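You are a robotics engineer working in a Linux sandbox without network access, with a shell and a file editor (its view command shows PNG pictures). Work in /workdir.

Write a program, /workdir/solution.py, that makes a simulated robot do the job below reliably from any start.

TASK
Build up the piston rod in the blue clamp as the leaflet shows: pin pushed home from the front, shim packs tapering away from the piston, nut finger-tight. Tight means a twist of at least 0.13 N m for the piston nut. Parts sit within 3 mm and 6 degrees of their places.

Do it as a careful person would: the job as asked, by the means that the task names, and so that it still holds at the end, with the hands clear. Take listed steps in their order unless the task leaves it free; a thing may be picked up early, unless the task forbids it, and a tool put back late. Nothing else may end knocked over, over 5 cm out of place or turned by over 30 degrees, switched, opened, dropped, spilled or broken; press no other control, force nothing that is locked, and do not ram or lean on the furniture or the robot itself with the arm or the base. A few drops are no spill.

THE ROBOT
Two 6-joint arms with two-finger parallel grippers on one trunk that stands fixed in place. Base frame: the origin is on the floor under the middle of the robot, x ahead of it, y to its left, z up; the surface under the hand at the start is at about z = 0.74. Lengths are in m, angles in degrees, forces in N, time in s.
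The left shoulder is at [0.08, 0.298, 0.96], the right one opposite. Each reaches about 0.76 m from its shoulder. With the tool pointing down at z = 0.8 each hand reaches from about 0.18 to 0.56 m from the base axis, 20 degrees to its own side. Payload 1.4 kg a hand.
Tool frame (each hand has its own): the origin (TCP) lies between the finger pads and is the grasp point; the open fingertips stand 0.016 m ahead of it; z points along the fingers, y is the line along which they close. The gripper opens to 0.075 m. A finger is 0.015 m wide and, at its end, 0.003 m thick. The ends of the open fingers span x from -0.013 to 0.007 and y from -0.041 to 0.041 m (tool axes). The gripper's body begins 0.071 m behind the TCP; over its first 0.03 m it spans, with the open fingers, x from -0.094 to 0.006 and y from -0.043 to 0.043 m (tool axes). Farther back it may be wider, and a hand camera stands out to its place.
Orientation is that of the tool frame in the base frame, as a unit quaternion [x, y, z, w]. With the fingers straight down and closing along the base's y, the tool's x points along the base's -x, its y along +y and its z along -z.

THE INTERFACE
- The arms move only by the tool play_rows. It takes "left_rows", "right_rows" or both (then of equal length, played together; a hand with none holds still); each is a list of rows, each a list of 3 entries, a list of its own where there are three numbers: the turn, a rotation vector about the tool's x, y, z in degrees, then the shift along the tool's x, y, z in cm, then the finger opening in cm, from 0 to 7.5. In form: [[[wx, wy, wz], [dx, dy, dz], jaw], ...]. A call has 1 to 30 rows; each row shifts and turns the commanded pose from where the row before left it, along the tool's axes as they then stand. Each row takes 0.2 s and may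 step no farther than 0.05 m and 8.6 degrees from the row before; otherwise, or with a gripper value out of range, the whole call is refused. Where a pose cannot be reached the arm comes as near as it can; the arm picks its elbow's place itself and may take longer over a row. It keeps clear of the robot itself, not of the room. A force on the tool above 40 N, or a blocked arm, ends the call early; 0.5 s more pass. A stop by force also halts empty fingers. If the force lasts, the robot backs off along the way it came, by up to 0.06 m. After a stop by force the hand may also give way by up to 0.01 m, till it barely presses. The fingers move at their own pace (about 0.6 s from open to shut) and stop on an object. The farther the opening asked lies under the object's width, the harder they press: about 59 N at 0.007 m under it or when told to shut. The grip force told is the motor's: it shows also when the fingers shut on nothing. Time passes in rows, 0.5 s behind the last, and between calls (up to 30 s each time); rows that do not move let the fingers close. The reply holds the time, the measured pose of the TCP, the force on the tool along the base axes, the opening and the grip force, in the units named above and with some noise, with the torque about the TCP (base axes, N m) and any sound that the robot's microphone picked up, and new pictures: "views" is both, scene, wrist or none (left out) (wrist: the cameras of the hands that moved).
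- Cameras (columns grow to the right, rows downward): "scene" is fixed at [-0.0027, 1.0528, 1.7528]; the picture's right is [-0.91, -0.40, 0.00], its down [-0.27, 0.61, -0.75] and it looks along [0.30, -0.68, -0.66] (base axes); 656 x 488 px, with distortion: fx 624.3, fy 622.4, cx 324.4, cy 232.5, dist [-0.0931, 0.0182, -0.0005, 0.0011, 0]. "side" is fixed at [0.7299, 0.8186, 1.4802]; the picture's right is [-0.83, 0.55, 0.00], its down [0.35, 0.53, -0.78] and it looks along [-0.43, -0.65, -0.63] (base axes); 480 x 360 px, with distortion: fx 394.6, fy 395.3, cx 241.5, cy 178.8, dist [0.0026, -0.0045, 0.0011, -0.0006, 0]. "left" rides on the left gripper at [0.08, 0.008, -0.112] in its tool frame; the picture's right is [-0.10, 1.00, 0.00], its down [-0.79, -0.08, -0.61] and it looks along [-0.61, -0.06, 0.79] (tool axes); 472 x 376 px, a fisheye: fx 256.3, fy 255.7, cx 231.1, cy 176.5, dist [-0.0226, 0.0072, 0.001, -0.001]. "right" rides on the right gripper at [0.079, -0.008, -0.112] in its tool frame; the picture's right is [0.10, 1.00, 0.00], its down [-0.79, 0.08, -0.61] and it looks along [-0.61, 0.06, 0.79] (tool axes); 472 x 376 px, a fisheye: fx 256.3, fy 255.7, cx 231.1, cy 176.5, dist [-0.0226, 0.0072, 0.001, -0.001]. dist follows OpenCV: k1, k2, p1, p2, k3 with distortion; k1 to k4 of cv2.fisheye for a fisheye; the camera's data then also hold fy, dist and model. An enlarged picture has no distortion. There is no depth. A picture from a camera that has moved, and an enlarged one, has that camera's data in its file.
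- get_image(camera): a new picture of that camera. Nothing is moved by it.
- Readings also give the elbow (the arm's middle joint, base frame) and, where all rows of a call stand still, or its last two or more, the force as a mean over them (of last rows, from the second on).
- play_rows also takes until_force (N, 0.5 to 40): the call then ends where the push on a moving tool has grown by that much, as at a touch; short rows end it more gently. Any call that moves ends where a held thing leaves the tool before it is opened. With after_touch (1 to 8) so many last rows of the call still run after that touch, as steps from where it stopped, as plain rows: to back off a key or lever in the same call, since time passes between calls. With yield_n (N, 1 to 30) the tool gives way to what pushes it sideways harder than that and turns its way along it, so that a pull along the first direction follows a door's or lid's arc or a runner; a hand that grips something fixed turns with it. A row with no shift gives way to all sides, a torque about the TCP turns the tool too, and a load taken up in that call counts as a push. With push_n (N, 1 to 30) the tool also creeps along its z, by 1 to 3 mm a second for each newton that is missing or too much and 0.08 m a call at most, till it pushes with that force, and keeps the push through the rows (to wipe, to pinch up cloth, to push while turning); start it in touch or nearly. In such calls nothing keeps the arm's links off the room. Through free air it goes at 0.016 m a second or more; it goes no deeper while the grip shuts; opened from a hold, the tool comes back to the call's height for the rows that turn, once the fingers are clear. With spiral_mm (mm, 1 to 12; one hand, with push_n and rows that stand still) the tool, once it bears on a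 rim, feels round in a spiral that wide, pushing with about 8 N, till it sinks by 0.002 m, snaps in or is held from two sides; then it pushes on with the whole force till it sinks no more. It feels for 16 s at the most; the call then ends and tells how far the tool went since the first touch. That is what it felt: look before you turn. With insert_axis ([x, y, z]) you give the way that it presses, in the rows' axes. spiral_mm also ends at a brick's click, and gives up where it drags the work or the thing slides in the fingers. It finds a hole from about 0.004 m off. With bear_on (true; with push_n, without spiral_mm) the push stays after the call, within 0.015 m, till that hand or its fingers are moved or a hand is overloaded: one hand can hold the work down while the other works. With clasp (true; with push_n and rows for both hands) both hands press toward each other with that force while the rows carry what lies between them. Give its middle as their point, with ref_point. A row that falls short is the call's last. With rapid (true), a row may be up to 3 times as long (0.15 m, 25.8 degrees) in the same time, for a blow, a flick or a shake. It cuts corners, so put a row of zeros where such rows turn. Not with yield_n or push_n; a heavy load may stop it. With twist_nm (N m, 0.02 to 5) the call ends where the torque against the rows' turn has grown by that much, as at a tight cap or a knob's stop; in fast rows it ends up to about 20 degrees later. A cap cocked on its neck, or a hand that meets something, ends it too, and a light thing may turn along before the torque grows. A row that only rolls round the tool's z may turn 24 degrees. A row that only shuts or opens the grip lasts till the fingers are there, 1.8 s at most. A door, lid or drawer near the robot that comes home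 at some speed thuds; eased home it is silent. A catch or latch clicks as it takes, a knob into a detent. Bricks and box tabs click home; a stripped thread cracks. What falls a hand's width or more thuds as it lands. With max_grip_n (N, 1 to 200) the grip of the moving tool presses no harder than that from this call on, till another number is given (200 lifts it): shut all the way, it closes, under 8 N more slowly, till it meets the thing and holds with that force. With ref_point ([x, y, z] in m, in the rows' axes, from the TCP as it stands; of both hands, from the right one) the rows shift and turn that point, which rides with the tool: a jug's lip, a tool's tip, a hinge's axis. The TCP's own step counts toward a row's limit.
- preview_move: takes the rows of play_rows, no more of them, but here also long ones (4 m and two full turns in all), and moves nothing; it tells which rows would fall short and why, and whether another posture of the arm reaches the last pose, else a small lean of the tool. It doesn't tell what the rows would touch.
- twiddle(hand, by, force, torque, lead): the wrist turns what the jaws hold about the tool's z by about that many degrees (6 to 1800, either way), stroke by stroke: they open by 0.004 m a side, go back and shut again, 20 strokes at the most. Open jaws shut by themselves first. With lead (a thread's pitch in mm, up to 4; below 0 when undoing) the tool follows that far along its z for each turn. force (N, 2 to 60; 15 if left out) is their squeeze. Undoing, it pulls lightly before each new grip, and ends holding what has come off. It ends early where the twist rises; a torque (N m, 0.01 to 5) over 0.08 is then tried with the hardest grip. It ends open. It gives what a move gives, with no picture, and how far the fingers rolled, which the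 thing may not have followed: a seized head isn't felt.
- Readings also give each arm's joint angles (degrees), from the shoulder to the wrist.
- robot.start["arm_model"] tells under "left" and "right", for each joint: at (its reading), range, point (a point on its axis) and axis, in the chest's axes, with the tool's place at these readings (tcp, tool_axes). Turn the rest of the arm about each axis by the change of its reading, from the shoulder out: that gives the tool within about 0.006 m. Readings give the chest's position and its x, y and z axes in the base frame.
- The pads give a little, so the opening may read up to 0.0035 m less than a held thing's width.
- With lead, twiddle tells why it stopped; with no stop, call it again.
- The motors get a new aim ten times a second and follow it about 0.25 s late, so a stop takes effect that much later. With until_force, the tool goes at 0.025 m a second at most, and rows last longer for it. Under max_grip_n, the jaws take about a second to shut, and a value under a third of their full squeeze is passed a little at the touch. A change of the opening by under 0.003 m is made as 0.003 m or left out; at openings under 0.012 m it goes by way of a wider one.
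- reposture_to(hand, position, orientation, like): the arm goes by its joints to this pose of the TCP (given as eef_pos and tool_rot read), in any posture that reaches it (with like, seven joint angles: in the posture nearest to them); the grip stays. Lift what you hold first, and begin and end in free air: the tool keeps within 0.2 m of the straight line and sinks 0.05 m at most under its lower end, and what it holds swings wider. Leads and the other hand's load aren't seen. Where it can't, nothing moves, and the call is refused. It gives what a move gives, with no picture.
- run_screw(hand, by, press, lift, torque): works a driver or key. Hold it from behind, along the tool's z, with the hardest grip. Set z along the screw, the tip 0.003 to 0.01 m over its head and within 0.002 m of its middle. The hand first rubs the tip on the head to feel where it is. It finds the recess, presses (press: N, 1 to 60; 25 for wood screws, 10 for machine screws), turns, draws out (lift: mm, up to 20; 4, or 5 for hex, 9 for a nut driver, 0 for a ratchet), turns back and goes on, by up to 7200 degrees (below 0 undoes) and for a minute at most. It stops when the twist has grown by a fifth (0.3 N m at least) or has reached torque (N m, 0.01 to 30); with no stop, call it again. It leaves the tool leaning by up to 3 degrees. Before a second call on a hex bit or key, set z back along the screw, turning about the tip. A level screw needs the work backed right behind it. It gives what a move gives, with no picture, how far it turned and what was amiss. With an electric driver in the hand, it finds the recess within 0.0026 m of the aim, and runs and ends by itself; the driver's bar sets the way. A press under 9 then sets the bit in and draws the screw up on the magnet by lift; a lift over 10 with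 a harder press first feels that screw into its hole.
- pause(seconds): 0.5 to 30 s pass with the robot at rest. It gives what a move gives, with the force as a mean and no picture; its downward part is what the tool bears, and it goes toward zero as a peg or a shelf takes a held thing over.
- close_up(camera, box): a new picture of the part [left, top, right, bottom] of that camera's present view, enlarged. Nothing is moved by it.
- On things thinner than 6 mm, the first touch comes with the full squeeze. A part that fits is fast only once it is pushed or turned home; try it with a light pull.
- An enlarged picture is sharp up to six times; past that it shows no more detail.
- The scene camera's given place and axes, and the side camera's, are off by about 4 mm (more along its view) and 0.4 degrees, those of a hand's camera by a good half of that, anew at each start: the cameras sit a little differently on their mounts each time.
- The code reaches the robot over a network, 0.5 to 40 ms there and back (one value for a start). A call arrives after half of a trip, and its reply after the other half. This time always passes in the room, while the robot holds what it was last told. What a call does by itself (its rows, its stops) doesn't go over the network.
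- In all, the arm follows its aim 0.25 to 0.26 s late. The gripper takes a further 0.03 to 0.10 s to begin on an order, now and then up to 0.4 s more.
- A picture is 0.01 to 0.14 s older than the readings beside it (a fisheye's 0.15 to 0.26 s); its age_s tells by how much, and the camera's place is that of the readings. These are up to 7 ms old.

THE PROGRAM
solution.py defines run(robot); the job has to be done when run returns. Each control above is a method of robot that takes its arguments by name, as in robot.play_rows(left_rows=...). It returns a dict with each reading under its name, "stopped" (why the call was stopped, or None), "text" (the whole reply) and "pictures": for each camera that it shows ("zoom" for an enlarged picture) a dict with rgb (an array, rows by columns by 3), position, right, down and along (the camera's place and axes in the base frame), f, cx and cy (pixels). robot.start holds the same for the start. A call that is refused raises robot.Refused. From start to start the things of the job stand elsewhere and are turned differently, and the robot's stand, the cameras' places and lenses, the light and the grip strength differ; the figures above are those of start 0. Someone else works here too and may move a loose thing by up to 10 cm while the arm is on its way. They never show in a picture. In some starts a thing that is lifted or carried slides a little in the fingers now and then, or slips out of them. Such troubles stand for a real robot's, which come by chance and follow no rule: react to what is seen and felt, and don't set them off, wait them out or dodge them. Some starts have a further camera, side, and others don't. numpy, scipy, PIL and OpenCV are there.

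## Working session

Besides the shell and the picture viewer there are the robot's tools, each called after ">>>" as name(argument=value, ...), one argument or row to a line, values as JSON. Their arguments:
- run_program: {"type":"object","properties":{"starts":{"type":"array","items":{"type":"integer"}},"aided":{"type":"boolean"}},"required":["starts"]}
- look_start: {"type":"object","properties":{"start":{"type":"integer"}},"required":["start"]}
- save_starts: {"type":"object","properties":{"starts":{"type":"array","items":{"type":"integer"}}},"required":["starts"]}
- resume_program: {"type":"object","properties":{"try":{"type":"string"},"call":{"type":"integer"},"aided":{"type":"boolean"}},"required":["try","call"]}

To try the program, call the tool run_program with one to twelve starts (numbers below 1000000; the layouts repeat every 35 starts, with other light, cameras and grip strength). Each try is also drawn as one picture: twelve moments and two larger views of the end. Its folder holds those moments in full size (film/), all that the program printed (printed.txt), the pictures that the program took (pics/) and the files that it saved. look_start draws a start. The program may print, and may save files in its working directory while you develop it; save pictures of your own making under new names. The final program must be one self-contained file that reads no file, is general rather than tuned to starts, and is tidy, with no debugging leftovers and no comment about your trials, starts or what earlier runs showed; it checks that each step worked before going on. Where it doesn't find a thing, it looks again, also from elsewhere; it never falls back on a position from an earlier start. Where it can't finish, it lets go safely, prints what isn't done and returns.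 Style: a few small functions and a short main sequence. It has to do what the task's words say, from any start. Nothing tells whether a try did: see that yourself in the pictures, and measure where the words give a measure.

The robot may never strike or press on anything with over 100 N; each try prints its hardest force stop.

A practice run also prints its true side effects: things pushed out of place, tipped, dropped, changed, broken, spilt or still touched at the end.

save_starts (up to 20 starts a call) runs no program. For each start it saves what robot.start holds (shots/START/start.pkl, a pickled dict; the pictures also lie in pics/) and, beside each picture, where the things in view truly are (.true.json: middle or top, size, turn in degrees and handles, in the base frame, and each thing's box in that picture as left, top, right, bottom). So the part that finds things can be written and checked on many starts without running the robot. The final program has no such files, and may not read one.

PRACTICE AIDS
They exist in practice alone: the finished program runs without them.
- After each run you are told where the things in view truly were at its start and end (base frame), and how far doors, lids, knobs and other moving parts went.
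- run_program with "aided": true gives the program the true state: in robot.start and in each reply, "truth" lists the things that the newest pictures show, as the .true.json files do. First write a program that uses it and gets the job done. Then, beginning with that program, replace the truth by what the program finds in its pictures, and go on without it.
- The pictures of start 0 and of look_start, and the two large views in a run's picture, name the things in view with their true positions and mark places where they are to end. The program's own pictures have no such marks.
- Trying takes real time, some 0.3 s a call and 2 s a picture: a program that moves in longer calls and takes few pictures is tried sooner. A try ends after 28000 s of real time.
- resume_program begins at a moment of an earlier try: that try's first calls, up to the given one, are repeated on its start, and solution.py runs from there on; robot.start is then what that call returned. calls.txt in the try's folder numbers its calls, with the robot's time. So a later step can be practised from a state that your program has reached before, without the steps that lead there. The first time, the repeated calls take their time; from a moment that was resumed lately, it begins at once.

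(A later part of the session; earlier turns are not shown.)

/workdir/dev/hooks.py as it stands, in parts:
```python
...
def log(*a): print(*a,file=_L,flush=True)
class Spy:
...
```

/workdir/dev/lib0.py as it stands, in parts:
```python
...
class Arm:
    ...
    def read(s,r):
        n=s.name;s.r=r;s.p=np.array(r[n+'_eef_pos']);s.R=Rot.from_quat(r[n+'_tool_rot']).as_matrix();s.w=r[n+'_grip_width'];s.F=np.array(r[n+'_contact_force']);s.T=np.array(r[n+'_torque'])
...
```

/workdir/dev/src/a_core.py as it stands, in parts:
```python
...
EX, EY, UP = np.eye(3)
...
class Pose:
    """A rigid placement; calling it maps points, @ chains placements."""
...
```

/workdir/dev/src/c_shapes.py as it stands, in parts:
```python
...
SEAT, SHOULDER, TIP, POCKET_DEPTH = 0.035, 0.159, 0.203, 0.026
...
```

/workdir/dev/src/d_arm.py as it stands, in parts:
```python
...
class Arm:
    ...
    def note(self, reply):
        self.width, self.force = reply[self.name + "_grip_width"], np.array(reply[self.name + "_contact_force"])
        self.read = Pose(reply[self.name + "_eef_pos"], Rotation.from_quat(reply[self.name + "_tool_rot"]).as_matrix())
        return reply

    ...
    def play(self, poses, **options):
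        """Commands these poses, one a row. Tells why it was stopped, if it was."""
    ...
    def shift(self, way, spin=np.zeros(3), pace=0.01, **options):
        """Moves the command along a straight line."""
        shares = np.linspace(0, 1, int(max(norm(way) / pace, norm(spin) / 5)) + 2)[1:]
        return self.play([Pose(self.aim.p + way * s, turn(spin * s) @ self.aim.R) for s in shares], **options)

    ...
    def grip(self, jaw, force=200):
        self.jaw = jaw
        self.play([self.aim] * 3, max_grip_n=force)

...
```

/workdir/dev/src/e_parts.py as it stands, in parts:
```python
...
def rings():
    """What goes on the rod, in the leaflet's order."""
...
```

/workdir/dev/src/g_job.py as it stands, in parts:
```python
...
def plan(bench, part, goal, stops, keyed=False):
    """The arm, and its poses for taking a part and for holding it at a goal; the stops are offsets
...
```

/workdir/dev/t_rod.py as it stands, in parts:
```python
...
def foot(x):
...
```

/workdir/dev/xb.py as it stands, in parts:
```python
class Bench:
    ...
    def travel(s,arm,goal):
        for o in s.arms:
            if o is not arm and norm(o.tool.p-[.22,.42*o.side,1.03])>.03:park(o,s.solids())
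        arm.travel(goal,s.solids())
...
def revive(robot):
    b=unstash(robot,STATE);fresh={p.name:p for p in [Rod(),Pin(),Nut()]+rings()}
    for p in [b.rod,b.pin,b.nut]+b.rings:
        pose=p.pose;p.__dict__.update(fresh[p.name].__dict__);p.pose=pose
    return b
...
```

```bash
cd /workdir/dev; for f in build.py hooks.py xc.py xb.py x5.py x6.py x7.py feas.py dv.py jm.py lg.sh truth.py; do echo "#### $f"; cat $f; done
```

```text
#### build.py
import sys,glob,base64,zlib,re
s=''.join(open(f).read() for f in sorted(glob.glob('/workdir/dev/src/*.py')))
if len(sys.argv)>1:
    s=s.replace('#~ ','')+'\n'+open('/workdir/dev/hooks.py').read()
    for a in sys.argv[1:]:
        if a.endswith('.pk'): s+='\nSTATE=%r\n'%base64.b64encode(zlib.compress(open(glob.glob('/workdir/runs/'+a)[0],'rb').read()))
        else: s+='\n'+open('/workdir/dev/'+a).read()
else: s=re.sub(r'(?m)^ *#~ .*\n','',s)
open('/workdir/solution.py','w').write(s.rstrip('\n')+'\n')
compile(s,'solution.py','exec')
#### hooks.py
import pickle, time
from PIL import Image
np.set_printoptions(precision=4,suppress=True,linewidth=200)
_L=open('log.txt','a'); _N=[0]; TAG=['']; SAVE=[True]
def log(*a): print(*a,file=_L,flush=True)
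class Spy:
    def __init__(s,r): s._r=r; s.start=r.start; s.Refused=r.Refused; s.last=r.start
    def __getattr__(s,n):
        f=getattr(s._r,n)
        def call(**k):
            r=f(**k);_N[0]+=1
            if 'left_eef_pos' in r:s.last=r
            x=[l for l in r.get('text','').split('\n') if l and not l.startswith(('left_','right_','chest','t:','left joints','right joints','truth'))]
            if n not in('close_up','get_image') and (x or r.get('stopped')): log('  #%d'%_N[0],n,{a:b for a,b in k.items() if 'rows' not in a},'STOP',r.get('stopped'),x)
            return r
        return call
_look=Arm.look
def _look2(self,point,half,*a,**k):
    v=_look(self,point,half,*a,**k);v.name='%03d_%s'%(_N[0],TAG[0])
    if SAVE[0]:pickle.dump(dict(pic=v.lens,cam=(v.pose.p,v.pose.R),tool=(self.tool.p,self.tool.R),w=self.width,point=point,arm=self.name,clear=np.packbits(v.clear)),open(v.name+'.pkl','wb'))
    return v
Arm.look=_look2
_fit=fit
def fit(view,shape,pose,*a,**k):
    P,share=_fit(view,shape,pose,*a,**k)
    if hasattr(view,'name'):
        d=view.__dict__.setdefault('dots',{});d[getattr(shape,'__qualname__','s')]=(traced(view,shape,P)[1],share)
        im=(255*(view.rgb/255)**.8).astype(np.uint8)
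        for i,(px,sh) in enumerate(d.values()):
            c=[(255,0,0),(0,255,0),(255,255,0)][i%3]
            for u in px:cv2.circle(im,(int(u[0]*16),int(u[1]*16)),17,c,-1,shift=4)
            cv2.putText(im,'%.2f'%sh,(5+70*i,460),0,.7,c,2)
        Image.fromarray(im).save(view.name+'.jpg',quality=88)
    return P,share
def show(arm,tag='',goal=None):
    t=arm.tool;r=arm.robot.last
    log('#%d'%_N[0],tag,arm.name,'t',r['t'],'p',t.p,*(['err',((t.p-goal.p)*1000).round(1),'rot',turn_of(t.R@goal.R.T).round(1)] if goal else []),'F',arm.force,'T',r[arm.name+'_torque'],'w',arm.width,r[arm.name+'_grasp_force'])
def true(robot,name,k=0):
    return [t for t in robot.start['truth'] if t['name']==name][k]
#### xc.py
def rough_clamp(robot):
    grid=lattice([.25,-.2,.785],[.7,.25,.785],.003);n=len(np.unique(grid[:,0]));m=0
    for p in robot.start['pictures'].values():
        m=m+cv2.blur(is_blue(View(p).colours(grid.reshape(-1,n,3))).astype(np.float32),(17,19))
    return Pose(level(grid[np.argmax(m)],TABLE))
def park(arm,solids): arm.travel(Pose([.22,.42*arm.side,1.03],attitude(30*arm.side,20)),solids)
high=[Solid(Pose([.6,0,0]),.95,0,(.4,1))]
def prepare(robot):
    arms=[Arm(robot,'left',1),Arm(robot,'right',-1)];clamp=rough_clamp(robot);log('rough',clamp.p)
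    sight=[]
    park(arms[1],high)
    for arm in arms:
        ok=False;guess=clamp
        for q in varied([q for q in viewpoints(arm,clamp(UP*.03),(0,15,-15)) if abs(q[5])<70],8):
            arm.travel(arm.pose_at(q),high)
            if not ok: TAG[0]='tips';ok=find_fingertips(arm)
            TAG[0]='clamp';v=arm.look(clamp(UP*.03),.115);P=see_clamp(v,clamp);P or log(arm.name,q.round(0),'failed')
            if P:sight.append((arm,arm.joints-arm.offsets,v.pose.inv@P));clamp=calibrate(arms,sight,clamp)
        park(arm,high)
    clamp=calibrate(arms,sight,clamp);log('clamp',clamp.p,turn_of(clamp.R),[(a.offsets.round(2),a.root) for a in arms])
    E=[clamp.inv@arm.pose_at(q+arm.offsets)@arm.skew@arm.mount@seen for arm,q,seen in sight];log('cal worst',np.max([abs(np.r_[e(UP*.03)*1000-UP*30,turn_of(e.R)]) for e in E],0).round(2))
    pickle.dump(([(a.name,q,s.p,s.R) for a,q,s in sight],[(a.mount.p,a.mount.R) for a in arms]),open('sight.pkl','wb'))
    return arms,clamp
def tiles(arms):
    for arm,ys in zip(arms,((.55,.34,.13),(-.08,-.29))):
        for i,y in enumerate(ys):
            for x in (.29,.49,.69)[::1-2*(i%2)]:
                t=np.array([x,y,TABLE]);q=next(viewpoints(arm,t),None)
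                if q is None:log('no view',x,y);continue
                arm.travel(arm.pose_at(q),high);TAG[0]='tile';v=arm.look(t,.16);log('tile',x,y,v.pose.p)
        park(arm,high)
def true_solids(robot,clamp):
    S={'plate':Solid(clamp,.757,0,(.05,.07)),'block':Solid(clamp,.8,0,BLOCK[:2])}
    for i,t in enumerate(robot.start['truth']):
        P=Pose(t['centre'],turn(UP*t['yaw']));z=t['foot_top_z'][1]
        if 'rod' in t['name'] and 'eyed' in t['name']:
            S['rod']=Solid(P,z,.007);S['socket']=Solid(P,.785,0,(.018,.018));S['holder']=Solid(P@Pose([.05,0,0]),.751,0,(.1,.05))
        elif 'pin' in t['name']:S['pin']=Solid(P,z,0,(.015,.04))
        else:S[i]=Solid(P,z,t['size'][0]/2)
    return S
GRASP=np.array([.002,0,.0105])
#### xb.py
class Bench:
    def __init__(s,robot):
        s.robot=robot;s.rod,s.pin,s.rings,s.nut=Rod(),Pin(),rings(),Nut();s.loose=[s.rod,s.pin,s.nut]+s.rings;s.fixed=[];s.built=[]
    def solids(s,but=None):
        return s.fixed+s.built+[x for p in s.loose if p is not but for x in p.solids()]
    def work(s,stops): return s.built
    def travel(s,arm,goal):
        for o in s.arms:
            if o is not arm and norm(o.tool.p-[.22,.42*o.side,1.03])>.03:park(o,s.solids())
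        arm.travel(goal,s.solids())
def aided(robot):
    b=Bench(robot);b.arms,b.clamp=prepare(robot);T=robot.start['truth']
    shift=np.zeros(3)
    def put(part,t,dz=0):part.pose=Pose(level(t['centre'],t['foot_top_z'][0]+dz),turn(UP*(t['yaw']+90)))
    put(b.rod,true(robot,'eyed piston rod'));put(b.pin,true(robot,'clamp pin'),.011);b.pin.pose=b.pin.pose@Pose(EX*-.009)
    N={'bump washer':'bump washer','bump rubber':'bump rubber','end cover':'end cover','seal head':'seal head','rod seal':'rod seal','seal keeper':'seal keeper','spring':'top-out spring','spring collar':'spring collar','stop plate':'stop plate','small blue shims':'small shim pack','piston':'banded piston','medium silver shims':'medium shim pack'}
    P={p.name:p for p in b.rings}
    for k,v in N.items():put(P[k],true(robot,v))
    o=P['bump washer'].pose.p;u=(P['medium silver shims'].pose.p-o)/2;w=P['small blue shims'].pose.p-o
    for k,(i,j) in {'small black washer':(1,0),'large silver shims':(1,1),'small silver shims':(0,2),'large blue shims':(2,2)}.items():P[k].pose=Pose(o+u*i+w*j)
    b.nut.pose=Pose([.3615,.371,.74])
    for p in b.loose:p.pose=Pose(p.pose.p+(np.array([.003,.004,0]) if p.pose.p[1]>-.05 else [.004,.004,0])+np.cross(UP*.012,p.pose.p-[.48,.08,0]),p.pose.R)
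    b.fixed=[Solid(b.clamp,.757,0,(.05,.07)),Solid(b.rod.pose@Pose([0,-.05,0]),.751,0,(.05,.1))]
    b.built=[Solid(b.clamp,.8,0,BLOCK[:2])]
    return b
def stash(b,name):
    r=b.robot;b.robot=None
    for a in b.arms:a.robot=None
    import copy
    def enc(o):
        if isinstance(o,(Pose,Solid,Part,Arm,Bench)):return ('@',type(o).__name__,id(o),{k:enc(v) for k,v in o.__dict__.items() if not callable(v) or isinstance(v,Pose)})
        if isinstance(o,list):return [enc(v) for v in o]
        if isinstance(o,dict):return {k:enc(v) for k,v in o.items()}
        return o
    pickle.dump((enc(b),_N[0]),open(f'state_{name}.pk','wb'));log('STASH',name,'call',_N[0]);b.robot=r
    for a in b.arms:a.robot=r
def unstash(robot,data):
    import base64,zlib
    e,n=pickle.loads(zlib.decompress(base64.b64decode(data)));_N[0]=n;seen={}
    def dec(o):
        if isinstance(o,tuple) and len(o)==4 and isinstance(o[0],str) and o[0]=='@':
            if o[2] not in seen:
                x=seen[o[2]]=object.__new__(globals()[o[1]]);x.__dict__.update({k:dec(v) for k,v in o[3].items()})
            return seen[o[2]]
        if isinstance(o,list):return [dec(v) for v in o]
        if isinstance(o,dict):return {k:dec(v) for k,v in o.items()}
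        return o
    b=dec(e);b.robot=robot
    for a in b.arms:a.robot=robot
    return b
def fmt(P): return str((P.p*1000).round(1))+str(turn_of(P.R).round(1))
def revive(robot):
    b=unstash(robot,STATE);fresh={p.name:p for p in [Rod(),Pin(),Nut()]+rings()}
    for p in [b.rod,b.pin,b.nut]+b.rings:
        pose=p.pose;p.__dict__.update(fresh[p.name].__dict__);p.pose=pose
    return b
_play=Arm.play;VERB=[False];_V=open('verbose.txt','a')
def _play2(self,poses,**o):
    a=self.read.p;c=self.aim.p;r=_play(self,poses,**o)
    print('#%d'%_N[0],self.name[0],TAG[0],'cmd',((poses[-1].p-c)*1e3).round(1),'went',((self.read.p-a)*1e3).round(1),'lead',((self.aim.p-self.read.p)*1e3).round(1),'F',self.force,'w',self.width,self.robot.last[self.name+'_grasp_force'],'T',self.robot.last[self.name+'_torque'],file=_V,flush=True)
    return r
Arm.play=_play2
#### x5.py
def run(robot):
    robot=Spy(robot);b=aided(robot);stash(b,'cal');rod=b.rod
    goal=b.clamp@Pose(UP*(BLOCK[2]-POCKET_DEPTH));b.built,keep=[],b.built;b.fixed+=keep
    arm,tk,put=plan(b,rod,goal,[UP*0,UP*.04],True);log(arm.name,arm.posture(tk),arm.posture(put))
    TAG[0]='rod';held=take(b,arm,rod,tk);show(arm,'took');log('held',fmt(held));b.loose.remove(rod)
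    b.travel(arm,put+UP*.04);TAG[0]='rodhand'
    for k in range(2):
        h=in_hand(arm,rod,held);log('in hand',fmt(held.inv@h));held=h
        v=arm.look(b.clamp(UP*.06),.045);C,sh=locate(v,clamp_shape,b.clamp,[.7,.7,1,.003,.003,.003]);log('clamp',fmt(b.clamp.inv@C),sh)
        mouth=C@Pose(UP*BLOCK[2])@held.inv;arm.settle(mouth+UP*.004);show(arm,'hover',mouth)
    stash(b,'hover')
    for z in (.002,0,-.002,-.004,-.008,-.014,-.02,-.026,-.029,-.032):
        arm.move(mouth+UP*z,pace=.003);show(arm,'down',mouth)
        if arm.tool.p[2]-mouth.p[2]>z+.005:break
    arm.look(b.clamp(UP*.06),.045);arm.grip(.04);TAG[0]='in';arm.look(b.clamp(UP*.06),.045);arm.load=arm.load[:0]
    arm.shift(level(arm.tool.R[:,2],0)*-.05);arm.shift(UP*.03);arm.look(b.clamp(UP*.08),.06);stash(b,'rod')
#### x6.py
def run(robot):
    robot=Spy(robot);b=revive(robot);pin=b.pin
    foot=b.foot=b.clamp@Pose(UP*(BLOCK[2]-POCKET_DEPTH));b.built=[b.fixed.pop()];b.fixed+=[Solid(foot,.978,.007),b.rod.solids()[1]]
    goal=b.clamp@Pose([-BLOCK[0],0,PIN_HEIGHT]);away=b.clamp.R[:,0]*-(PIN_LENGTH+.004)
    arm,tk,put=plan(b,pin,goal,[away,EX*0],True);log(arm.name,arm.posture(tk),arm.posture(put))
    TAG[0]='pin';held=take(b,arm,pin,tk);show(arm,'took');log('held',fmt(held));b.loose.remove(pin)
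    b.travel(arm,put+away*1.25+UP*.01);TAG[0]='pinhand'
    for k in range(2):
        h=in_hand(arm,pin,held);log('in hand',h and fmt(held.inv@h));held=h or held
        v=arm.look(b.clamp([-.022,0,.04]),.06);C,sh=locate(v,clamp_shape,b.clamp,[.7,.7,1,.003,.003,.003]);log('clamp',fmt(b.clamp.inv@C),sh)
        home=C@Pose([-BLOCK[0],0,PIN_HEIGHT])@held.inv;arm.settle(home+away);show(arm,'hover',home)
    stash(b,'pinhover');VERB[0]=True
    log('left',arm.slide(-away*.3,.012));arm.look(b.clamp([-.022,0,.04]),.04)
    log('left',arm.slide(-away*.8,.025));show(arm,'in',home)
    arm.look(b.clamp([-.022,0,.04]),.04);arm.grip(.04);arm.load=arm.load[:0];VERB[0]=False
    arm.shift(arm.tool.R[:,2]*-.04);q=next(viewpoints(arm,goal.p));b.fixed+=b.built;b.built=[];b.travel(arm,arm.pose_at(q));arm.look(goal.p,.06);stash(b,'pin')
#### x7.py
def upright(pose): return Pose(pose.p,turn(UP*bearing(pose.R[:,0])))
def deepest(tool):
    c,s=-tool.R[2,2],-tool.R[2,0]
    return min((.0815-.005*s)/c,.096*s+.0815*c-.004)-.009
def enter(arm,mouth,depth):
    ahead=unit(level(mouth.R[:,2],0))
    for along,aside in [(0,0),(1,0),(-1,0),(2,0),(-2,0),(0,1),(0,-1),(3,0),(-3,0)]:
        spot=mouth+.0012*(along*ahead+aside*mouth.R[:,1])
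        arm.settle(spot+UP*.0035,.0005);show(arm,'hover',spot)
        arm.slide(UP*(spot.p[2]-depth-arm.tool.p[2]),lead=.006);show(arm,'slid %s %s'%(along,aside),spot)
        if arm.tool.p[2]<spot.p[2]-depth+.0025: return spot
    raise Trouble('caught')
def thread(b,ring):
    tag=ring.name.replace(' ','')[:12];tip=b.foot@Pose(UP*TIP)
    if ring.name=='stop plate':b.top=SHOULDER
    if ring.name=='rod seal':b.top-=.004
    seat=b.top-TIP;log('==',ring.name,b.top)
    arm,tk,put=plan(b,ring,tip,[UP*.02,UP*max(seat+.008,-.09)]);log(arm.name,arm.posture(tk).round(),arm.posture(put).round())
    TAG[0]=tag+'_take';held=take(b,arm,ring,tk);show(arm,'took');b.loose.remove(ring)
    tip=b.tips.get(arm.name,tip)
    b.travel(arm,put+UP*.015+(tip.p-b.foot(UP*TIP)))
    for gap in (.009,0):
        TAG[0]=tag+'_hand';h=in_hand(arm,ring,held);held=h or held
        TAG[0]=tag+'_tip';v=arm.look(tip(UP*-.026),.032,True);T,sh=locate(v,tip_shape(b.top),tip,[.7,.7,1,.003,.003,.002]);log('tip',fmt(b.foot.inv@T),round(sh,2));tip=T
        mouth=Pose(tip.p,upright(arm.tool@held).R)@held.inv
        if gap:arm.settle(mouth+UP*gap,.001)
    b.tips[arm.name]=Pose(tip.p,b.foot.R);TAG[0]=tag+'_down'
    low=max(seat+max(.0115-ring.hold[2],.003),ring.hold[2]*-1-deepest(mouth))
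    mouth=enter(arm,mouth,min(.008,-low))
    if low<-.044: enter(arm,mouth+UP*-.044,min(.008,-.044-low))
    rest=mouth.p[2]+low-arm.tool.p[2]
    if rest<-.001:log('left',arm.slide(UP*rest,step=.015));show(arm,'low',mouth)
    log('drop',low-seat);arm.grip(opening(ring));arm.load=arm.load[:0]
    TAG[0]=tag+'_seat';want=Pose(b.foot(UP*b.top)+(tip.p-b.foot(UP*TIP)));v=arm.look(want(ring.middle),.03,True)
    P,sh=locate(v,ring.shape,want,[1,1,1,.002,.002,.002]);log('seat',fmt(want.inv@P),sh)
    arm.shift(level(arm.tool.R[:,2],0)*-.06)
    b.built.append(Solid(b.foot,b.foot.p[2]+b.top+ring.height,ring.radius));b.top+=ring.height
def run(robot):
    robot=Spy(robot);b=revive(robot)
    for ring in [r for r in b.rings if r in b.loose][:COUNT]:
        thread(b,ring);stash(b,'ring%d'%b.rings.index(ring))
    nut=b.nut;TAG[0]='nut';arm=b.arms[0];arm.jaw=.04
    for h in (-20,20):
        b.travel(arm,hand_at(nut.pose(UP*.05),h,45));arm.look(nut.pose(nut.middle),.02);arm.settle(hand_at(nut.pose(UP*.016),h,45),.002);arm.look(nut.pose(nut.middle),.016);arm.shift(UP*.04)
    stash(b,'rings')
COUNT=11
#### feas.py
from dv import *
from truth import *
exec(open('xc.py').read());exec(open('xb.py').read())
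class R: pass
def layout(s):
    r=R();r.start=start(s);r.start['truth']=T=truth(s)
    if 'left' not in r.start['pictures']: print('nopic')
    b=Bench(r);b.arms=[Arm(r,'left',1),Arm(r,'right',-1)];b.clamp=rough_clamp(r)
    tr=lambda n:[t for t in T if t['name']==n][0]
    def put(part,t,dz=0):part.pose=Pose(level(t['centre'],t['foot_top_z'][0]+dz),turn(UP*(t['yaw']+90)))
    put(b.rod,tr('eyed piston rod'));put(b.pin,tr('clamp pin'),.011);b.pin.pose=b.pin.pose@Pose(EX*-.009)
    N={'bump washer':'bump washer','bump rubber':'bump rubber','end cover':'end cover','seal head':'seal head','rod seal':'rod seal','seal keeper':'seal keeper','spring':'top-out spring','spring collar':'spring collar','stop plate':'stop plate','small blue shims':'small shim pack','piston':'banded piston','medium silver shims':'medium shim pack'}
    P={p.name:p for p in b.rings}
    for k,v in N.items():put(P[k],tr(v))
    o=P['bump washer'].pose.p;u=(P['medium silver shims'].pose.p-o)/2;w=P['small blue shims'].pose.p-o
    for k,(i,j) in {'small black washer':(1,0),'large silver shims':(1,1),'small silver shims':(0,2),'large blue shims':(2,2)}.items():P[k].pose=Pose(o+u*i+w*j)
    b.loose.remove(b.nut)
    b.fixed=[Solid(b.clamp,.757,0,(.05,.07)),Solid(b.rod.pose@Pose([0,-.05,0]),.751,0,(.05,.1)),Solid(Pose(o+u+w,P['bump washer'].pose.R),.748,0,(.11,.11))]
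    return b
if __name__=='__main__':
  for s in map(int,sys.argv[1:]):
    b=layout(s);foot=b.clamp@Pose(UP*(BLOCK[2]-POCKET_DEPTH));out=[]
    def rep(p,x):
        out.append('%s:%s'%(p.name[:9],'NONE(%.2f,%.2f)'%tuple(p.pose.p[:2]) if not x else x[0].name[0]+'%d'%np.degrees(np.arccos(-x[1].R[2,2])+1e-4)) if not x or len(out)<3 or -x[1].R[2,2]>.72 else (x[0].name[0]+'%d'%np.degrees(np.arccos(-x[1].R[2,2])+1e-4)))
        b.loose.remove(p)
    b.fixed.append(Solid(b.clamp,.8,0,BLOCK[:2]));sock=b.rod.solids()[1]
    rep(b.rod,plan(b,b.rod,foot,[UP*0,UP*.04],True));b.fixed.append(sock)
    b.built=[Solid(foot,.978,.007),b.fixed.pop(-2)]
    rep(b.pin,plan(b,b.pin,b.clamp@Pose([-.022,0,.046]),[EX*0,EX*-.055],True));b.fixed+=[b.built.pop(),Solid(b.clamp@Pose(EX*-.037),.797,0,(.015,.011))]
    z=SEAT
    for p in b.rings:
        if p.name=='stop plate':z=.16
        low=max(z+.008-TIP,-.09)
        rep(p,plan(b,p,foot@Pose(UP*TIP),[UP*.02,UP*low]));z+=p.height
    print(s,b.clamp.p[:2],' '.join(out),flush=True)
#### dv.py
import glob,pickle,sys,time
from PIL import Image
exec(''.join(open(f).read() for f in sorted(glob.glob('/workdir/dev/src/*.py'))))
from mont import mont
np.set_printoptions(precision=4,suppress=True,linewidth=200)
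def load(n): return pickle.load(open(n if n.startswith('/') else '/workdir/runs/'+n+'.pkl','rb'))
def drawn(view,*pairs):
    im=(255*(view.rgb/255)**.75).astype(np.uint8)
    for k,(shape,pose) in enumerate(pairs):
        for u in traced(view,shape,pose)[1]:cv2.circle(im,(int(u[0]*16),int(u[1]*16)),15,[(255,0,0),(0,255,0),(255,255,0)][k%3],-1,shift=4)
    return im

def view_of(n):
    d=load(n);v=View(d['pic'],Pose(*d['cam']));v.d=d;v.tool=Pose(*d['tool'])
    if 'clear' in d:v.clear=np.unpackbits(d['clear'])[:v.clear.size].reshape(v.clear.shape)
    return v
def files(run,pat): return sorted(glob.glob(f'/workdir/runs/{run}*/{pat}.pkl'))
def measure(v,shape,pose,w=3):
    pts,px,nn=traced(v,shape,pose);st=np.arange(-w,w+.01,.25)
    e=contrast(v,px[:,None]+st[:,None]*nn[:,None],nn[:,None]*.7);k=e.argmax(1)
    return st[k],e.max(1),px
def multi(views,make,x0,pose0,scale,rigid=False,its=6,w0=8,tilt=.3):
    """fits shape parameters x and one pose per view (or one for all)"""
    x=np.array(x0,float);poses=list(pose0);n=len(x)
    for w in np.geomspace(w0,1.5,its):
        rows=[];rhs=[]
        for i,v in enumerate(views):
            sh=make(x);pts,px,nn=traced(v,sh,poses[i]);g,c,_=measure(v,sh,poses[i],w);wt=np.clip((c-.15)/.5,0,1)/(1+(g/(.5*w))**2)*(abs(g)<w-.3)
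            J=np.zeros((len(px),n+6*len(views)))
            for k in range(n):
                y=x.copy();y[k]+=.15;p2,q2,n2=traced(v,make(y),poses[i]);j=np.argmin(norm(px[:,None]-q2[None],axis=-1)+20*(1-abs(nn@n2.T)),1)
                J[:,k]=np.clip(((q2[j]-px)*(n2[j]*np.sign((n2[j]*nn).sum(1))[:,None]+nn)/2).sum(1)/.15,-20,20)
            P=poses[i];mv=[np.cross(a,pts-P.p)*np.pi/180 for a in np.eye(3)]+list(np.eye(3)*.001);o=n+(0 if rigid else 6*i)
            J[:,o:o+6]=np.array([((v.project(pts+1e-3*m)-px)*nn).sum(1)*1e3 for m in mv]).T
            rows.append(J*wt[:,None]);rhs.append(g*wt)
        A=np.vstack(rows);b=np.concatenate(rhs);D=np.r_[1/np.array(scale,float),np.tile([1/tilt,1/tilt,.1,.05,.05,.05],len(views))]
        d=np.linalg.lstsq(np.vstack([A,np.diag(D)]),np.r_[b,D*np.r_[np.array(x0)-x,np.zeros(6*len(views))]],rcond=None)[0];x=x+d[:n]
        for i in range(len(views)):
            e=d[n+(0 if rigid else 6*i):][:6];poses[i]=Pose(poses[i].p+e[3:]*.001,turn(e[:3])@poses[i].R)
    return x,poses,np.sqrt(np.mean((b-A@d)**2))
#### jm.py
# python3 jm.py out cols scale run pattern...   (montage of fit overlays, upright)
from dv import *
fs=sorted({f for p in sys.argv[5:] for f in glob.glob(f'/workdir/runs/{sys.argv[4]}*/{p}.pkl')})
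ims=[]
for f in fs:
    j=f[:-4]+'.jpg'
    im=np.array(Image.open(j)) if glob.glob(j) else (255*(load(f)['pic']['rgb']/255)**.8).astype(np.uint8)
    im=im[::-1,::-1].copy();im[:34,-210:]=im[:34,-210:][::-1,::-1].copy();cv2.putText(im,f.split('/')[-1][:-4],(4,462),0,.8,(255,0,255),2);ims.append(im)
mont(ims,'/workdir/tmp/'+sys.argv[1],int(sys.argv[2]),float(sys.argv[3]))
#### lg.sh
cat /workdir/runs/$1*/log.txt | sed -e 's/ t [0-9.]* p \[[^]]*\]//' -e 's/ rot .* w / w /' -e 's/  */ /g' | cut -c1-${2:-110}
#### truth.py
import json,glob,pickle
def truth(s):
    T={}
    for f in glob.glob(f'/workdir/shots/{s}/pics/*.true.json'):
        for t in json.load(open(f))['things']: T[(t['name'],tuple(t['centre']))]=t
    return list(T.values())
def start(s): return pickle.load(open(f'/workdir/shots/{s}/start.pkl','rb'))
```

View /workdir/start0/pics/000_scene.png

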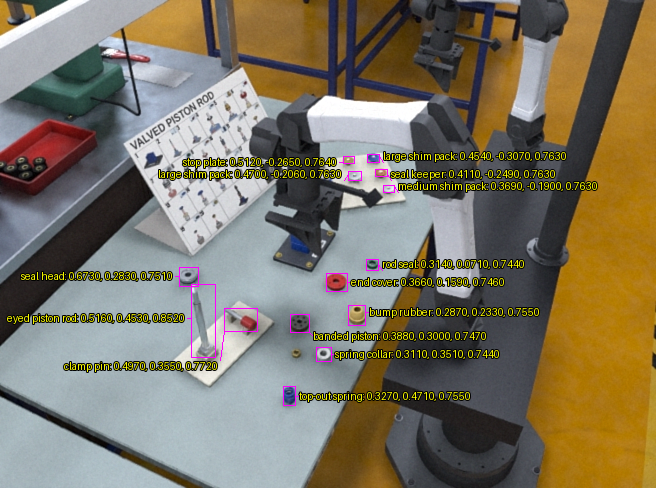

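```bash
cd /workdir; tail -30 runs/019_start0/verbose.txt | cut -c1-200; ls runs/019_start0 | head -50; cat dev/mont.py dev/pk.py
```

```text
#873 l mediumsilver_take cmd [ 0.8 -0.6  4.9] went [0.7 0.4 5.9] lead [2.1 5.9 5.6] F [ 1.7 -1.6 -0.5] w 0.027 22.0 T [-0.01, -0.03, 0.03]
#874 l mediumsilver_take cmd [ 0.  0. 30.] went [ 1.2 -0.2 27.1] lead [0.9 6.1 8.5] F [-0.9  0.  -2.3] w 0.027 22.0 T [-0.02, -0.03, 0.0]
#875 l mediumsilver_take cmd [109.9 266.9 182.2] went [106.5 265.  185.9] lead [4.3 8.  4.7] F [-1.4  1.  -0.7] w 0.027 22.5 T [-0.02, -0.05, -0.02]
#880 l mediumsilver_tip cmd [3.8 6.9 0.5] went [4.3 7.9 1.9] lead [3.9 6.3 3.3] F [-2.3  1.5 -0.4] w 0.027 22.1 T [0.01, 0.0, -0.01]
#881 l mediumsilver_tip cmd [-0.5 -1.  -1.4] went [-0.6 -2.1 -0.4] lead [4.  7.4 2.3] F [-1.7  1.7 -1.1] w 0.027 21.8 T [0.02, 0.0, 0.01]
#882 l mediumsilver_tip cmd [ 0.1  1.1 -1. ] went [ 1.5  1.3 -0.3] lead [2.6 7.2 1.7] F [-0.3  0.   0. ] w 0.027 22.0 T [-0.03, 0.02, -0.02]
#883 l mediumsilver_tip cmd [-1.4 -0.2 -0.7] went [-1.2  0.5 -2.3] lead [2.4 6.5 3.3] F [ 1.7 -1.6  0.9] w 0.027 22.3 T [0.01, -0.02, 0.05]
#884 l mediumsilver_tip cmd [-0.2 -0.7  1.6] went [-0.6 -1.3 -0.6] lead [2.8 7.1 5.5] F [-1.8  2.1 -2.1] w 0.027 22.3 T [0.0, -0.05, 0.01]
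#885 l mediumsilver_tip cmd [0.4 0.6 2.2] went [0.9 0.6 3.6] lead [2.3 7.1 4.1] F [-2.   0.8 -1.2] w 0.027 22.1 T [-0.01, -0.03, -0.05]
#890 l mediumsilver_down cmd [-1.3  0.9 -7. ] went [-0.5  1.3 -7.2] lead [1.5 6.9 4.1] F [ 2.1 -1.4  1.1] w 0.027 22.2 T [0.02, 0.04, -0.01]
#891 l mediumsilver_down cmd [-0.8 -0.4  0.2] went [-0.4 -0.6 -0.1] lead [1.1 7.  4.4] F [ 0.5 -0.5  0.5] w 0.027 22.3 T [0.01, -0.02, -0.02]
#892 l mediumsilver_down cmd [ 0.  0. -5.] went [ 0.3 -0.2 -3. ] lead [0.8 7.2 2.4] F [-0.3 -0.8  0. ] w 0.027 22.3 T [0.02, 0.01, 0.0]
#893 l mediumsilver_down cmd [ 0.  0. -5.] went [ 1.   0.4 -3.3] lead [-0.2  6.8  0.7] F [ 0.2 -0.3  1.1] w 0.027 22.1 T [0.03, 0.0, -0.02]
#894 l mediumsilver_down cmd [ 0.  0. -5.] went [-0.4 -0.4 -5.2] lead [0.2 7.2 0.9] F [-0.4  0.5  0.6] w 0.027 22.4 T [0.0, 0.02, -0.04]
#895 l mediumsilver_down cmd [ 0.   0.  -4.1] went [ 0.1  0.5 -3.3] lead [0.1 6.7 0.1] F [ 0.4 -0.2  0.4] w 0.027 21.8 T [-0.01, 0.0, 0.03]
#896 l mediumsilver_down cmd [0. 0. 0.] went [-0.1 -0.1  0. ] lead [0.2 6.8 0.1] F [-0.2 -0.5 -0.6] w 0.046 0.1 T [-0.04, 0.0, 0.0]
#899 l mediumsilver_seat cmd [-37.9  18.9   0. ] went [-37.5  18.2  -3.3] lead [-0.1  7.5  3.5] F [ 0.9 -0.2  0.4] w 0.046 0.0 T [0.01, 0.01, -0.02]
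#900 l smallsilvers_take cmd [-218.2  309.8   48.6] went [-217.5  311.1   50.2] lead [-0.7  6.2  1.9] F [0.1 0.  0.5] w 0.046 0.0 T [0.02, -0.02, 0.07]
#901 r smallsilvers_take cmd [ 354.4  191.4 -219.4] went [ 354.5  192.3 -220.4] lead [-1.3 -0.6 -4.9] F [1.1 0.3 1.2] w 0.0378 0.0 T [-0.02, 0.04, -0.01]
#904 r smallsilvers_take cmd [ -6.1  -1.3 -30.9] went [ -3.8  -1.5 -30. ] lead [-3.4 -0.5 -5.7] F [-0.3 -0.5 -0.2] w 0.0378 0.1 T [0.01, 0.02, 0.01]
#905 r smallsilvers_take cmd [-2.3  0.2 -0.9] went [-2.3  0.  -2.3] lead [-3.4 -0.3 -4.4] F [-0.6 -0.7 -0.2] w 0.0378 0.1 T [0.03, 0.03, 0.01]
#906 r smallsilvers_take cmd [  0.    0.2 -11.9] went [  0.5  -0.2 -11.1] lead [-3.8  0.1 -5.1] F [ 0.2 -0.2  1.1] w 0.0378 0.1 T [0.01, 0.05, -0.03]
#909 r smallsilvers_take cmd [-1.1 -0.1 -3.1] went [-2.  -0.1 -3.2] lead [-2.8 -0.1 -5.1] F [-0.6 -1.1 -1.1] w 0.0378 0.1 T [0.04, 0.02, 0.03]
#910 r smallsilvers_take cmd [ 0.9 -0.   0.1] went [-0.4  0.2 -1.5] lead [-1.5 -0.3 -3.5] F [ 0.1 -0.5  1. ] w 0.0378 0.2 T [0.02, 0.0, 0.04]
#911 r smallsilvers_take cmd [ 1.3 -0.2  1.6] went [ 0.7 -0.2  1. ] lead [-0.8 -0.3 -2.8] F [-1.2  0.2 -0.9] w 0.0378 0.1 T [-0.02, -0.04, 0.0]
#912 r smallsilvers_take cmd [ 0.6 -0.   0.6] went [ 1.1 -0.2  0.8] lead [-1.3 -0.1 -3. ] F [-1.5 -0.1  0.4] w 0.0378 0.0 T [0.0, -0.02, -0.02]
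#913 r smallsilvers_take cmd [0. 0. 0.] went [1.9 0.4 2. ] lead [-3.2 -0.5 -5. ] F [-0.3 -0.1 -0.5] w 0.0 27.6 T [0.02, 0.0, -0.03]
#914 r smallsilvers_take cmd [0. 0. 0.] went [ 0.   0.  -0.1] lead [-3.2 -0.5 -4.9] F [0.2 1.  0. ] w 0.038 0.0 T [0.03, 0.05, -0.04]
#915 r smallsilvers_take cmd [-0.1 -0.  39.8] went [-2.2  0.1 34.4] lead [-1.1 -0.7  0.6] F [ 0.8  0.5 -1.1] w 0.038 0.1 T [0.06, -0.03, 0.01]
#916 r smallsilvers_take cmd [-76.2 294.6 194.2] went [-77.3 294.7 196.8] lead [-0.  -0.7 -2. ] F [-0.3 -0.4 -0.5] w 0.038 0.1 T [0.01, 0.07, 0.0]
855_mediumsilver_take.jpg
855_mediumsilver_take.pkl
862_mediumsilver_take.jpg
862_mediumsilver_take.pkl
877_mediumsilver_hand.jpg
877_mediumsilver_hand.pkl
879_mediumsilver_tip.jpg
879_mediumsilver_tip.pkl
887_mediumsilver_hand.jpg
887_mediumsilver_hand.pkl
889_mediumsilver_tip.jpg
889_mediumsilver_tip.pkl
898_mediumsilver_seat.jpg
898_mediumsilver_seat.pkl
903_smallsilvers_take.jpg
903_smallsilvers_take.pkl
908_smallsilvers_take.jpg
908_smallsilvers_take.pkl
calls.txt
film
film.png
log.txt
pics
printed.txt
solution.py
state_ring13.pk
verbose.txt
import sys
from PIL import Image, ImageDraw
def mont(files,out,cols=2,scale=1.0,label=True):
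    ims=[Image.open(f).convert('RGB') if isinstance(f,str) else Image.fromarray(f) for f in files]
    if scale!=1: ims=[i.resize((int(i.width*scale),int(i.height*scale)),Image.LANCZOS) for i in ims]
    w=max(i.width for i in ims);h=max(i.height for i in ims)
    rows=(len(ims)+cols-1)//cols
    M=Image.new('RGB',(w*cols,h*rows))
    for k,i in enumerate(ims):
        M.paste(i,((k%cols)*w,(k//cols)*h))
        if label and isinstance(files[k],str): ImageDraw.Draw(M).text(((k%cols)*w+2,(k//cols)*h+2),'/'.join(files[k].split('/')[-3:])[-34:],fill=(255,0,255))
    M.save(out)
if __name__=='__main__':
    mont(sys.argv[4:],sys.argv[1],int(sys.argv[2]),float(sys.argv[3]))
# python3 pk.py out cols scale run pattern...
from dv import *
fs=[f for p in sys.argv[5:] for f in sorted(glob.glob(f'/workdir/runs/{sys.argv[4]}*/{p}.pkl'))]
ims=[]
for f in fs:
    im=(255*(load(f)['pic']['rgb']/255)**.8).astype(np.uint8)[::-1,::-1].copy();cv2.putText(im,f.split('/')[-1][:-4],(4,22),0,.7,(255,0,255),2);ims.append(im)
mont(ims,'/workdir/tmp/'+sys.argv[1],int(sys.argv[2]),float(sys.argv[3]))
```

```bash
cd /workdir/dev; cat > x8.py <<'E'
def run(robot):
    robot=Spy(robot);b=revive(robot);ring=b.rings[14];arm=b.arms[1]
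    tip=b.foot@Pose(UP*TIP);arm,tk,put=plan(b,ring,tip,[UP*.02,UP*-.01]);arm.jaw=.04
    b.travel(arm,tk+UP*.04)
    def watch(tag,n=6):
        o=[(arm.aim.p-arm.read.p)*1e3]
        for k in range(n):
            arm.note(robot.pause(seconds=.5));o.append((arm.aim.p-arm.read.p)*1e3)
        log(tag,' '.join(str(x.round(1)) for x in o))
    watch('travel')
    for w in [(0,0,-20),(1,0,0),(1,0,0),(-1,0,0),(0,0,1),(0,0,1),(0,0,-1),(0,0,-1),(0,1,0),(0,-1,0),(2,0,2),(-2,0,-2),(5,0,0),(-5,0,0),(0,0,5),(0,0,-5),(0,0,-5),(0,0,10)]:
        arm.shift(np.array(w)/1000);watch(w)
    arm.grip(0,25);watch('grip');arm.grip(.04);watch('open')
E
python3 build.py xc.py xb.py '019*/state_ring13.pk' x8.py
```

```text
(no output)
```

>>> resume_program(
  try="019_start0",
  call=899,
)

```text
start 0: the program ran to its end; ended at 1070 s after 148 calls; force stops 0; side effects: none; picture: runs/020_start0/film.png
truly, at the start (base frame, m): eyed piston rod middle [0.516, 0.453, 0.852], turned -101.0 degrees; clamp pin middle [0.497, 0.355, 0.772], turned -101.0 degrees; bump washer middle [0.486, -0.106, 0.763], turned -54.0 degrees; bump rubber middle [0.287, 0.233, 0.755], turned -47.0 degrees; end cover middle [0.366, 0.159, 0.746], turned 50.0 degrees; seal head middle [0.673, 0.283, 0.751], turned 22.0 degrees; rod seal middle [0.314, 0.071, 0.744], turned -46.0 degrees; seal keeper middle [0.411, -0.249, 0.763], turned -54.0 degrees; top-out spring middle [0.327, 0.471, 0.755], turned 113.0 degrees; spring collar middle [0.311, 0.351, 0.744], turned -98.0 degrees; stop plate middle [0.512, -0.265, 0.764], turned -54.0 degrees; small shim pack middle [0.528, -0.164, 0.763], turned -54.0 degrees; large shim pack middle [0.454, -0.307, 0.763], turned -54.0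 degrees; banded piston middle [0.388, 0.3, 0.747], turned 71.0 degrees; large shim pack middle [0.47, -0.206, 0.763], turned -54.0 degrees; medium shim pack middle [0.369, -0.19, 0.763], turned -54.0 degrees
truly, at the end (base frame, m): eyed piston rod middle [0.48, 0.08, 0.876], turned -90.0 degrees; clamp pin middle [0.468, 0.08, 0.788], turned -90.0 degrees; bump washer middle [0.48, 0.08, 0.811], turned -40.0 degrees; bump rubber middle [0.48, 0.08, 0.828], turned -72.0 degrees; end cover middle [0.48, 0.08, 0.849], turned 48.0 degrees; seal head middle [0.48, 0.08, 0.866], turned 8.0 degrees; rod seal middle [0.48, 0.08, 0.877], turned -31.0 degrees; seal keeper middle [0.48, 0.08, 0.883], turned -40.0 degrees; top-out spring middle [0.48, 0.079, 0.899], turned 45.0 degrees; spring collar middle [0.48, 0.08, 0.919], turned -177.0 degrees; stop plate middle [0.48, 0.08, 0.936], turned -16.0 degrees; large shim pack middle [0.48, 0.08, 0.941], turned -12.0 degrees; banded piston middle [0.48, 0.08, 0.949], turned 44.0 degrees; large shim pack middle [0.48, 0.08, 0.957], turned -35.0 degrees; medium shim pack middle [0.48, 0.08, 0.959], turned -23.0 degrees; small shim pack middle [0.57, -0.222, 0.763], turned -54.0 degrees
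```

```bash
cd /workdir; cat runs/020_start0/log.txt | sed -e 's/  */ /g; s/\[ /[/g'
```

```text
travel [-0.4 -0.7 -3.7] [-0.4 -0.5 -3.9] [-0.4 -0.5 -3.9] [-0.3 -0.5 -3.8] [-0.3 -0.5 -3.8] [-0.3 -0.5 -3.8] [-0.3 -0.5 -3.8]
(0, 0, -20) [-1.6 -0.4 -5.1] [-1.6 -0.4 -5.2] [-1.6 -0.4 -5.1] [-1.5 -0.4 -5.1] [-1.5 -0.4 -5.1] [-1.5 -0.3 -5. ] [-1.5 -0.3 -5. ]
(1, 0, 0) [-0.3 0.4 -3.2] [-0.3 0.3 -3.4] [-0.4 0.3 -3.4] [-0.4 0.3 -3.4] [-0.4 0.3 -3.5] [-0.4 0.3 -3.5] [-0.5 0.3 -3.5]
(1, 0, 0) [-1.1 0.2 -3.7] [-1.1 0.2 -3.7] [-1.2 0.2 -3.7] [-1.2 0.2 -3.7] [-1.2 0.2 -3.7] [-1.2 0.2 -3.7] [-1.2 0.2 -3.8]
(-1, 0, 0) [-2. -1.3 -3.7] [-1.9 -0.6 -3.7] [-1.9 -0.6 -3.7] [-1.9 -0.6 -3.6] [-1.8 -0.6 -3.6] [-1.8 -0.6 -3.6] [-1.8 -0.6 -3.6]
(0, 0, 1) [-1.8 -0.5 -2.6] [-1.8 -0.5 -2.6] [-1.7 -0.5 -2.5] [-1.7 -0.5 -2.5] [-1.7 -0.5 -2.5] [-1.7 -0.4 -2.5] [-1.6 -0.4 -2.4]
(0, 0, 1) [-1.9 0.7 -1.6] [-1.9 -0. -1.3] [-1.8 -0. -1.3] [-1.8 -0. -1.3] [-1.8 -0. -1.2] [-1.8 -0. -1.2] [-1.8 -0. -1.2]
(0, 0, -1) [-1.9 0.4 -2.1] [-1.8 0.2 -2.2] [-1.8 0.2 -2.2] [-1.8 0.2 -2.2] [-1.8 0.2 -2.2] [-1.9 0.2 -2.2] [-1.9 0.2 -2.2]
(0, 0, -1) [-1.8 -0. -3.2] [-1.8 -0. -3.2] [-1.8 -0. -3.2] [-1.8 -0. -3.2] [-1.8 -0. -3.2] [-1.9 -0. -3.2] [-1.9 -0. -3.1]
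(0, 1, 0) [-1.6 0.3 -3.4] [-1.6 0.3 -3.3] [-1.6 0.3 -3.3] [-1.6 0.3 -3.3] [-1.6 0.3 -3.3] [-1.6 0.3 -3.3] [-1.6 0.3 -3.3]
(0, -1, 0) [-1.3 -1. -3. ] [-1.5 -0. -3.1] [-1.5 -0. -3.1] [-1.5 -0. -3.1] [-1.5 -0. -3.1] [-1.5 -0. -3.1] [-1.5 -0. -3.1]
(2, 0, 2) [-0.8 -0. -2.6] [-0.9 -0. -2.7] [-0.9 -0. -2.7] [-0.9 -0. -2.7] [-1. -0. -2.7] [-1. -0. -2.7] [-1. -0. -2.8]
(-2, 0, -2) [-2.8 -0.6 -4.3] [-2.9 -0.1 -4.3] [-2.9 0.1 -4.1] [-2.8 0.1 -4.1] [-2.8 0.1 -4. ] [-2.8 0.1 -4. ] [-2.7 0.1 -4. ]
(5, 0, 0) [-1.4 -0. -4. ] [-1.5 -0.1 -4.3] [-1.5 -0.1 -4.3] [-1.6 -0.1 -4.3] [-1.6 -0.1 -4.3] [-1.6 -0.1 -4.4] [-1.6 -0. -4.4]
(-5, 0, 0) [-0.3 0.8 0.3] [-0.2 0.8 0.5] [-0.2 0.8 0.5] [-0.2 0.8 0.5] [-0.2 0.9 0.4] [-0.2 0.9 0.4] [-0.2 0.9 0.4]
(0, 0, 5) [-0.9 1.2 -0.1] [-0.8 0.9 -0. ] [-0.8 0.9 -0. ] [-0.8 0.9 -0. ] [-0.8 0.9 -0.1] [-0.8 0.9 -0.1] [-0.8 0.9 -0.1]
(0, 0, -5) [-1.3 0.3 -5. ] [-1.4 0.4 -5.2] [-1.3 0.4 -5.2] [-1.3 0.4 -5.2] [-1.3 0.5 -5.1] [-1.3 0.5 -5.1] [-1.2 0.5 -5.1]
(0, 0, -5) [-1.5 0.5 -6. ] [-1.7 0.7 -6.1] [-1.6 0.7 -6.1] [-1.6 0.8 -6.1] [-1.6 0.8 -6. ] [-1.6 0.8 -6. ] [-1.6 0.8 -6. ]
(0, 0, 10) [1.7 0.8 3.1] [1.7 0.8 3.2] [1.7 0.8 3.1] [1.6 0.7 3.1] [1.6 0.7 3. ] [1.6 0.7 3. ] [1.5 0.7 2.9]
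grip [-0.2 0.6 0.4] [-0.2 0.6 0.4] [-0.2 0.6 0.4] [-0.1 0.6 0.4] [-0.1 0.6 0.4] [-0.1 0.6 0.4] [-0.1 0.6 0.4]
open [0.8 1. 1. ] [0.8 1. 1. ] [0.8 1. 1. ] [0.7 0.9 0.9] [0.7 0.9 0.9] [0.7 0.9 0.8] [0.7 0.9 0.8]
```

```bash
cd /workdir/dev; cat > x8.py <<'E'
def run(robot):
    robot=Spy(robot);b=revive(robot);ring=b.rings[14];arm=b.arms[1]
    tip=b.foot@Pose(UP*TIP);arm,tk,put=plan(b,ring,tip,[UP*.02,UP*-.01]);arm.jaw=.04
    b.travel(arm,tk+UP*.04)
    def lead(): return str(((arm.aim.p-arm.read.p)*1e3).round(1))
    for w in [(0,0,-20),(0,0,10),(0,0,-10),(0,0,3)]:
        arm.shift(np.array(w)/1000);o=[lead()]
        for n in (1,1,3,3,10):
            arm.play([arm.aim]*n);o+=[n,lead()]
        log(w,*o)
    for w in [(0,0,-10),(0,0,10),(0,0,-10),(0,0,3)]:
        arm.shift(np.array(w)/1000);o=[lead()]
        for j in (.03,.02,.012,0,.04):
            arm.grip(j,25);o+=[j,lead()]
        log(w,*o)
    for w in [(0,0,-10),(0,0,10),(0,0,-10),(0,0,3)]:
        arm.shift(np.array(w)/1000);o=[lead()]
        for j in (.02,.04,.02,.04):
            arm.jaw=j;arm.play([arm.aim]);o+=[j,lead()]
        log(w,*o)
E
python3 build.py xc.py xb.py '019*/state_ring13.pk' x8.py
```

```text
(no output)
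```

>>> resume_program(
  try="019_start0",
  call=899,
)

```text
start 0: the program ran to its end; ended at 1008 s after 70 calls; force stops 0; side effects: none; picture: runs/021_start0/film.png
truly, at the start (base frame, m): eyed piston rod middle [0.516, 0.453, 0.852], turned -101.0 degrees; clamp pin middle [0.497, 0.355, 0.772], turned -101.0 degrees; bump washer middle [0.486, -0.106, 0.763], turned -54.0 degrees; bump rubber middle [0.287, 0.233, 0.755], turned -47.0 degrees; end cover middle [0.366, 0.159, 0.746], turned 50.0 degrees; seal head middle [0.673, 0.283, 0.751], turned 22.0 degrees; rod seal middle [0.314, 0.071, 0.744], turned -46.0 degrees; seal keeper middle [0.411, -0.249, 0.763], turned -54.0 degrees; top-out spring middle [0.327, 0.471, 0.755], turned 113.0 degrees; spring collar middle [0.311, 0.351, 0.744], turned -98.0 degrees; stop plate middle [0.512, -0.265, 0.764], turned -54.0 degrees; small shim pack middle [0.528, -0.164, 0.763], turned -54.0 degrees; large shim pack middle [0.454, -0.307, 0.763], turned -54.0 degrees; banded piston middle [0.388, 0.3, 0.747], turned 71.0 degrees; large shim pack middle [0.47, -0.206, 0.763], turned -54.0 degrees; medium shim pack middle [0.369, -0.19, 0.763], turned -54.0 degrees
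truly, at the end (base frame, m): eyed piston rod middle [0.48, 0.08, 0.876], turned -90.0 degrees; clamp pin middle [0.468, 0.08, 0.788], turned -90.0 degrees; bump washer middle [0.48, 0.08, 0.811], turned -40.0 degrees; bump rubber middle [0.48, 0.08, 0.828], turned -72.0 degrees; end cover middle [0.48, 0.08, 0.849], turned 48.0 degrees; seal head middle [0.48, 0.08, 0.866], turned 8.0 degrees; rod seal middle [0.48, 0.08, 0.877], turned -31.0 degrees; seal keeper middle [0.48, 0.08, 0.883], turned -40.0 degrees; top-out spring middle [0.48, 0.079, 0.899], turned 45.0 degrees; spring collar middle [0.48, 0.08, 0.919], turned -177.0 degrees; stop plate middle [0.48, 0.08, 0.936], turned -16.0 degrees; large shim pack middle [0.48, 0.08, 0.941], turned -12.0 degrees; banded piston middle [0.48, 0.08, 0.949], turned 44.0 degrees; large shim pack middle [0.48, 0.08, 0.957], turned -35.0 degrees; medium shim pack middle [0.48, 0.08, 0.959], turned -23.0 degrees; small shim pack middle [0.57, -0.222, 0.763], turned -54.0 degrees
```

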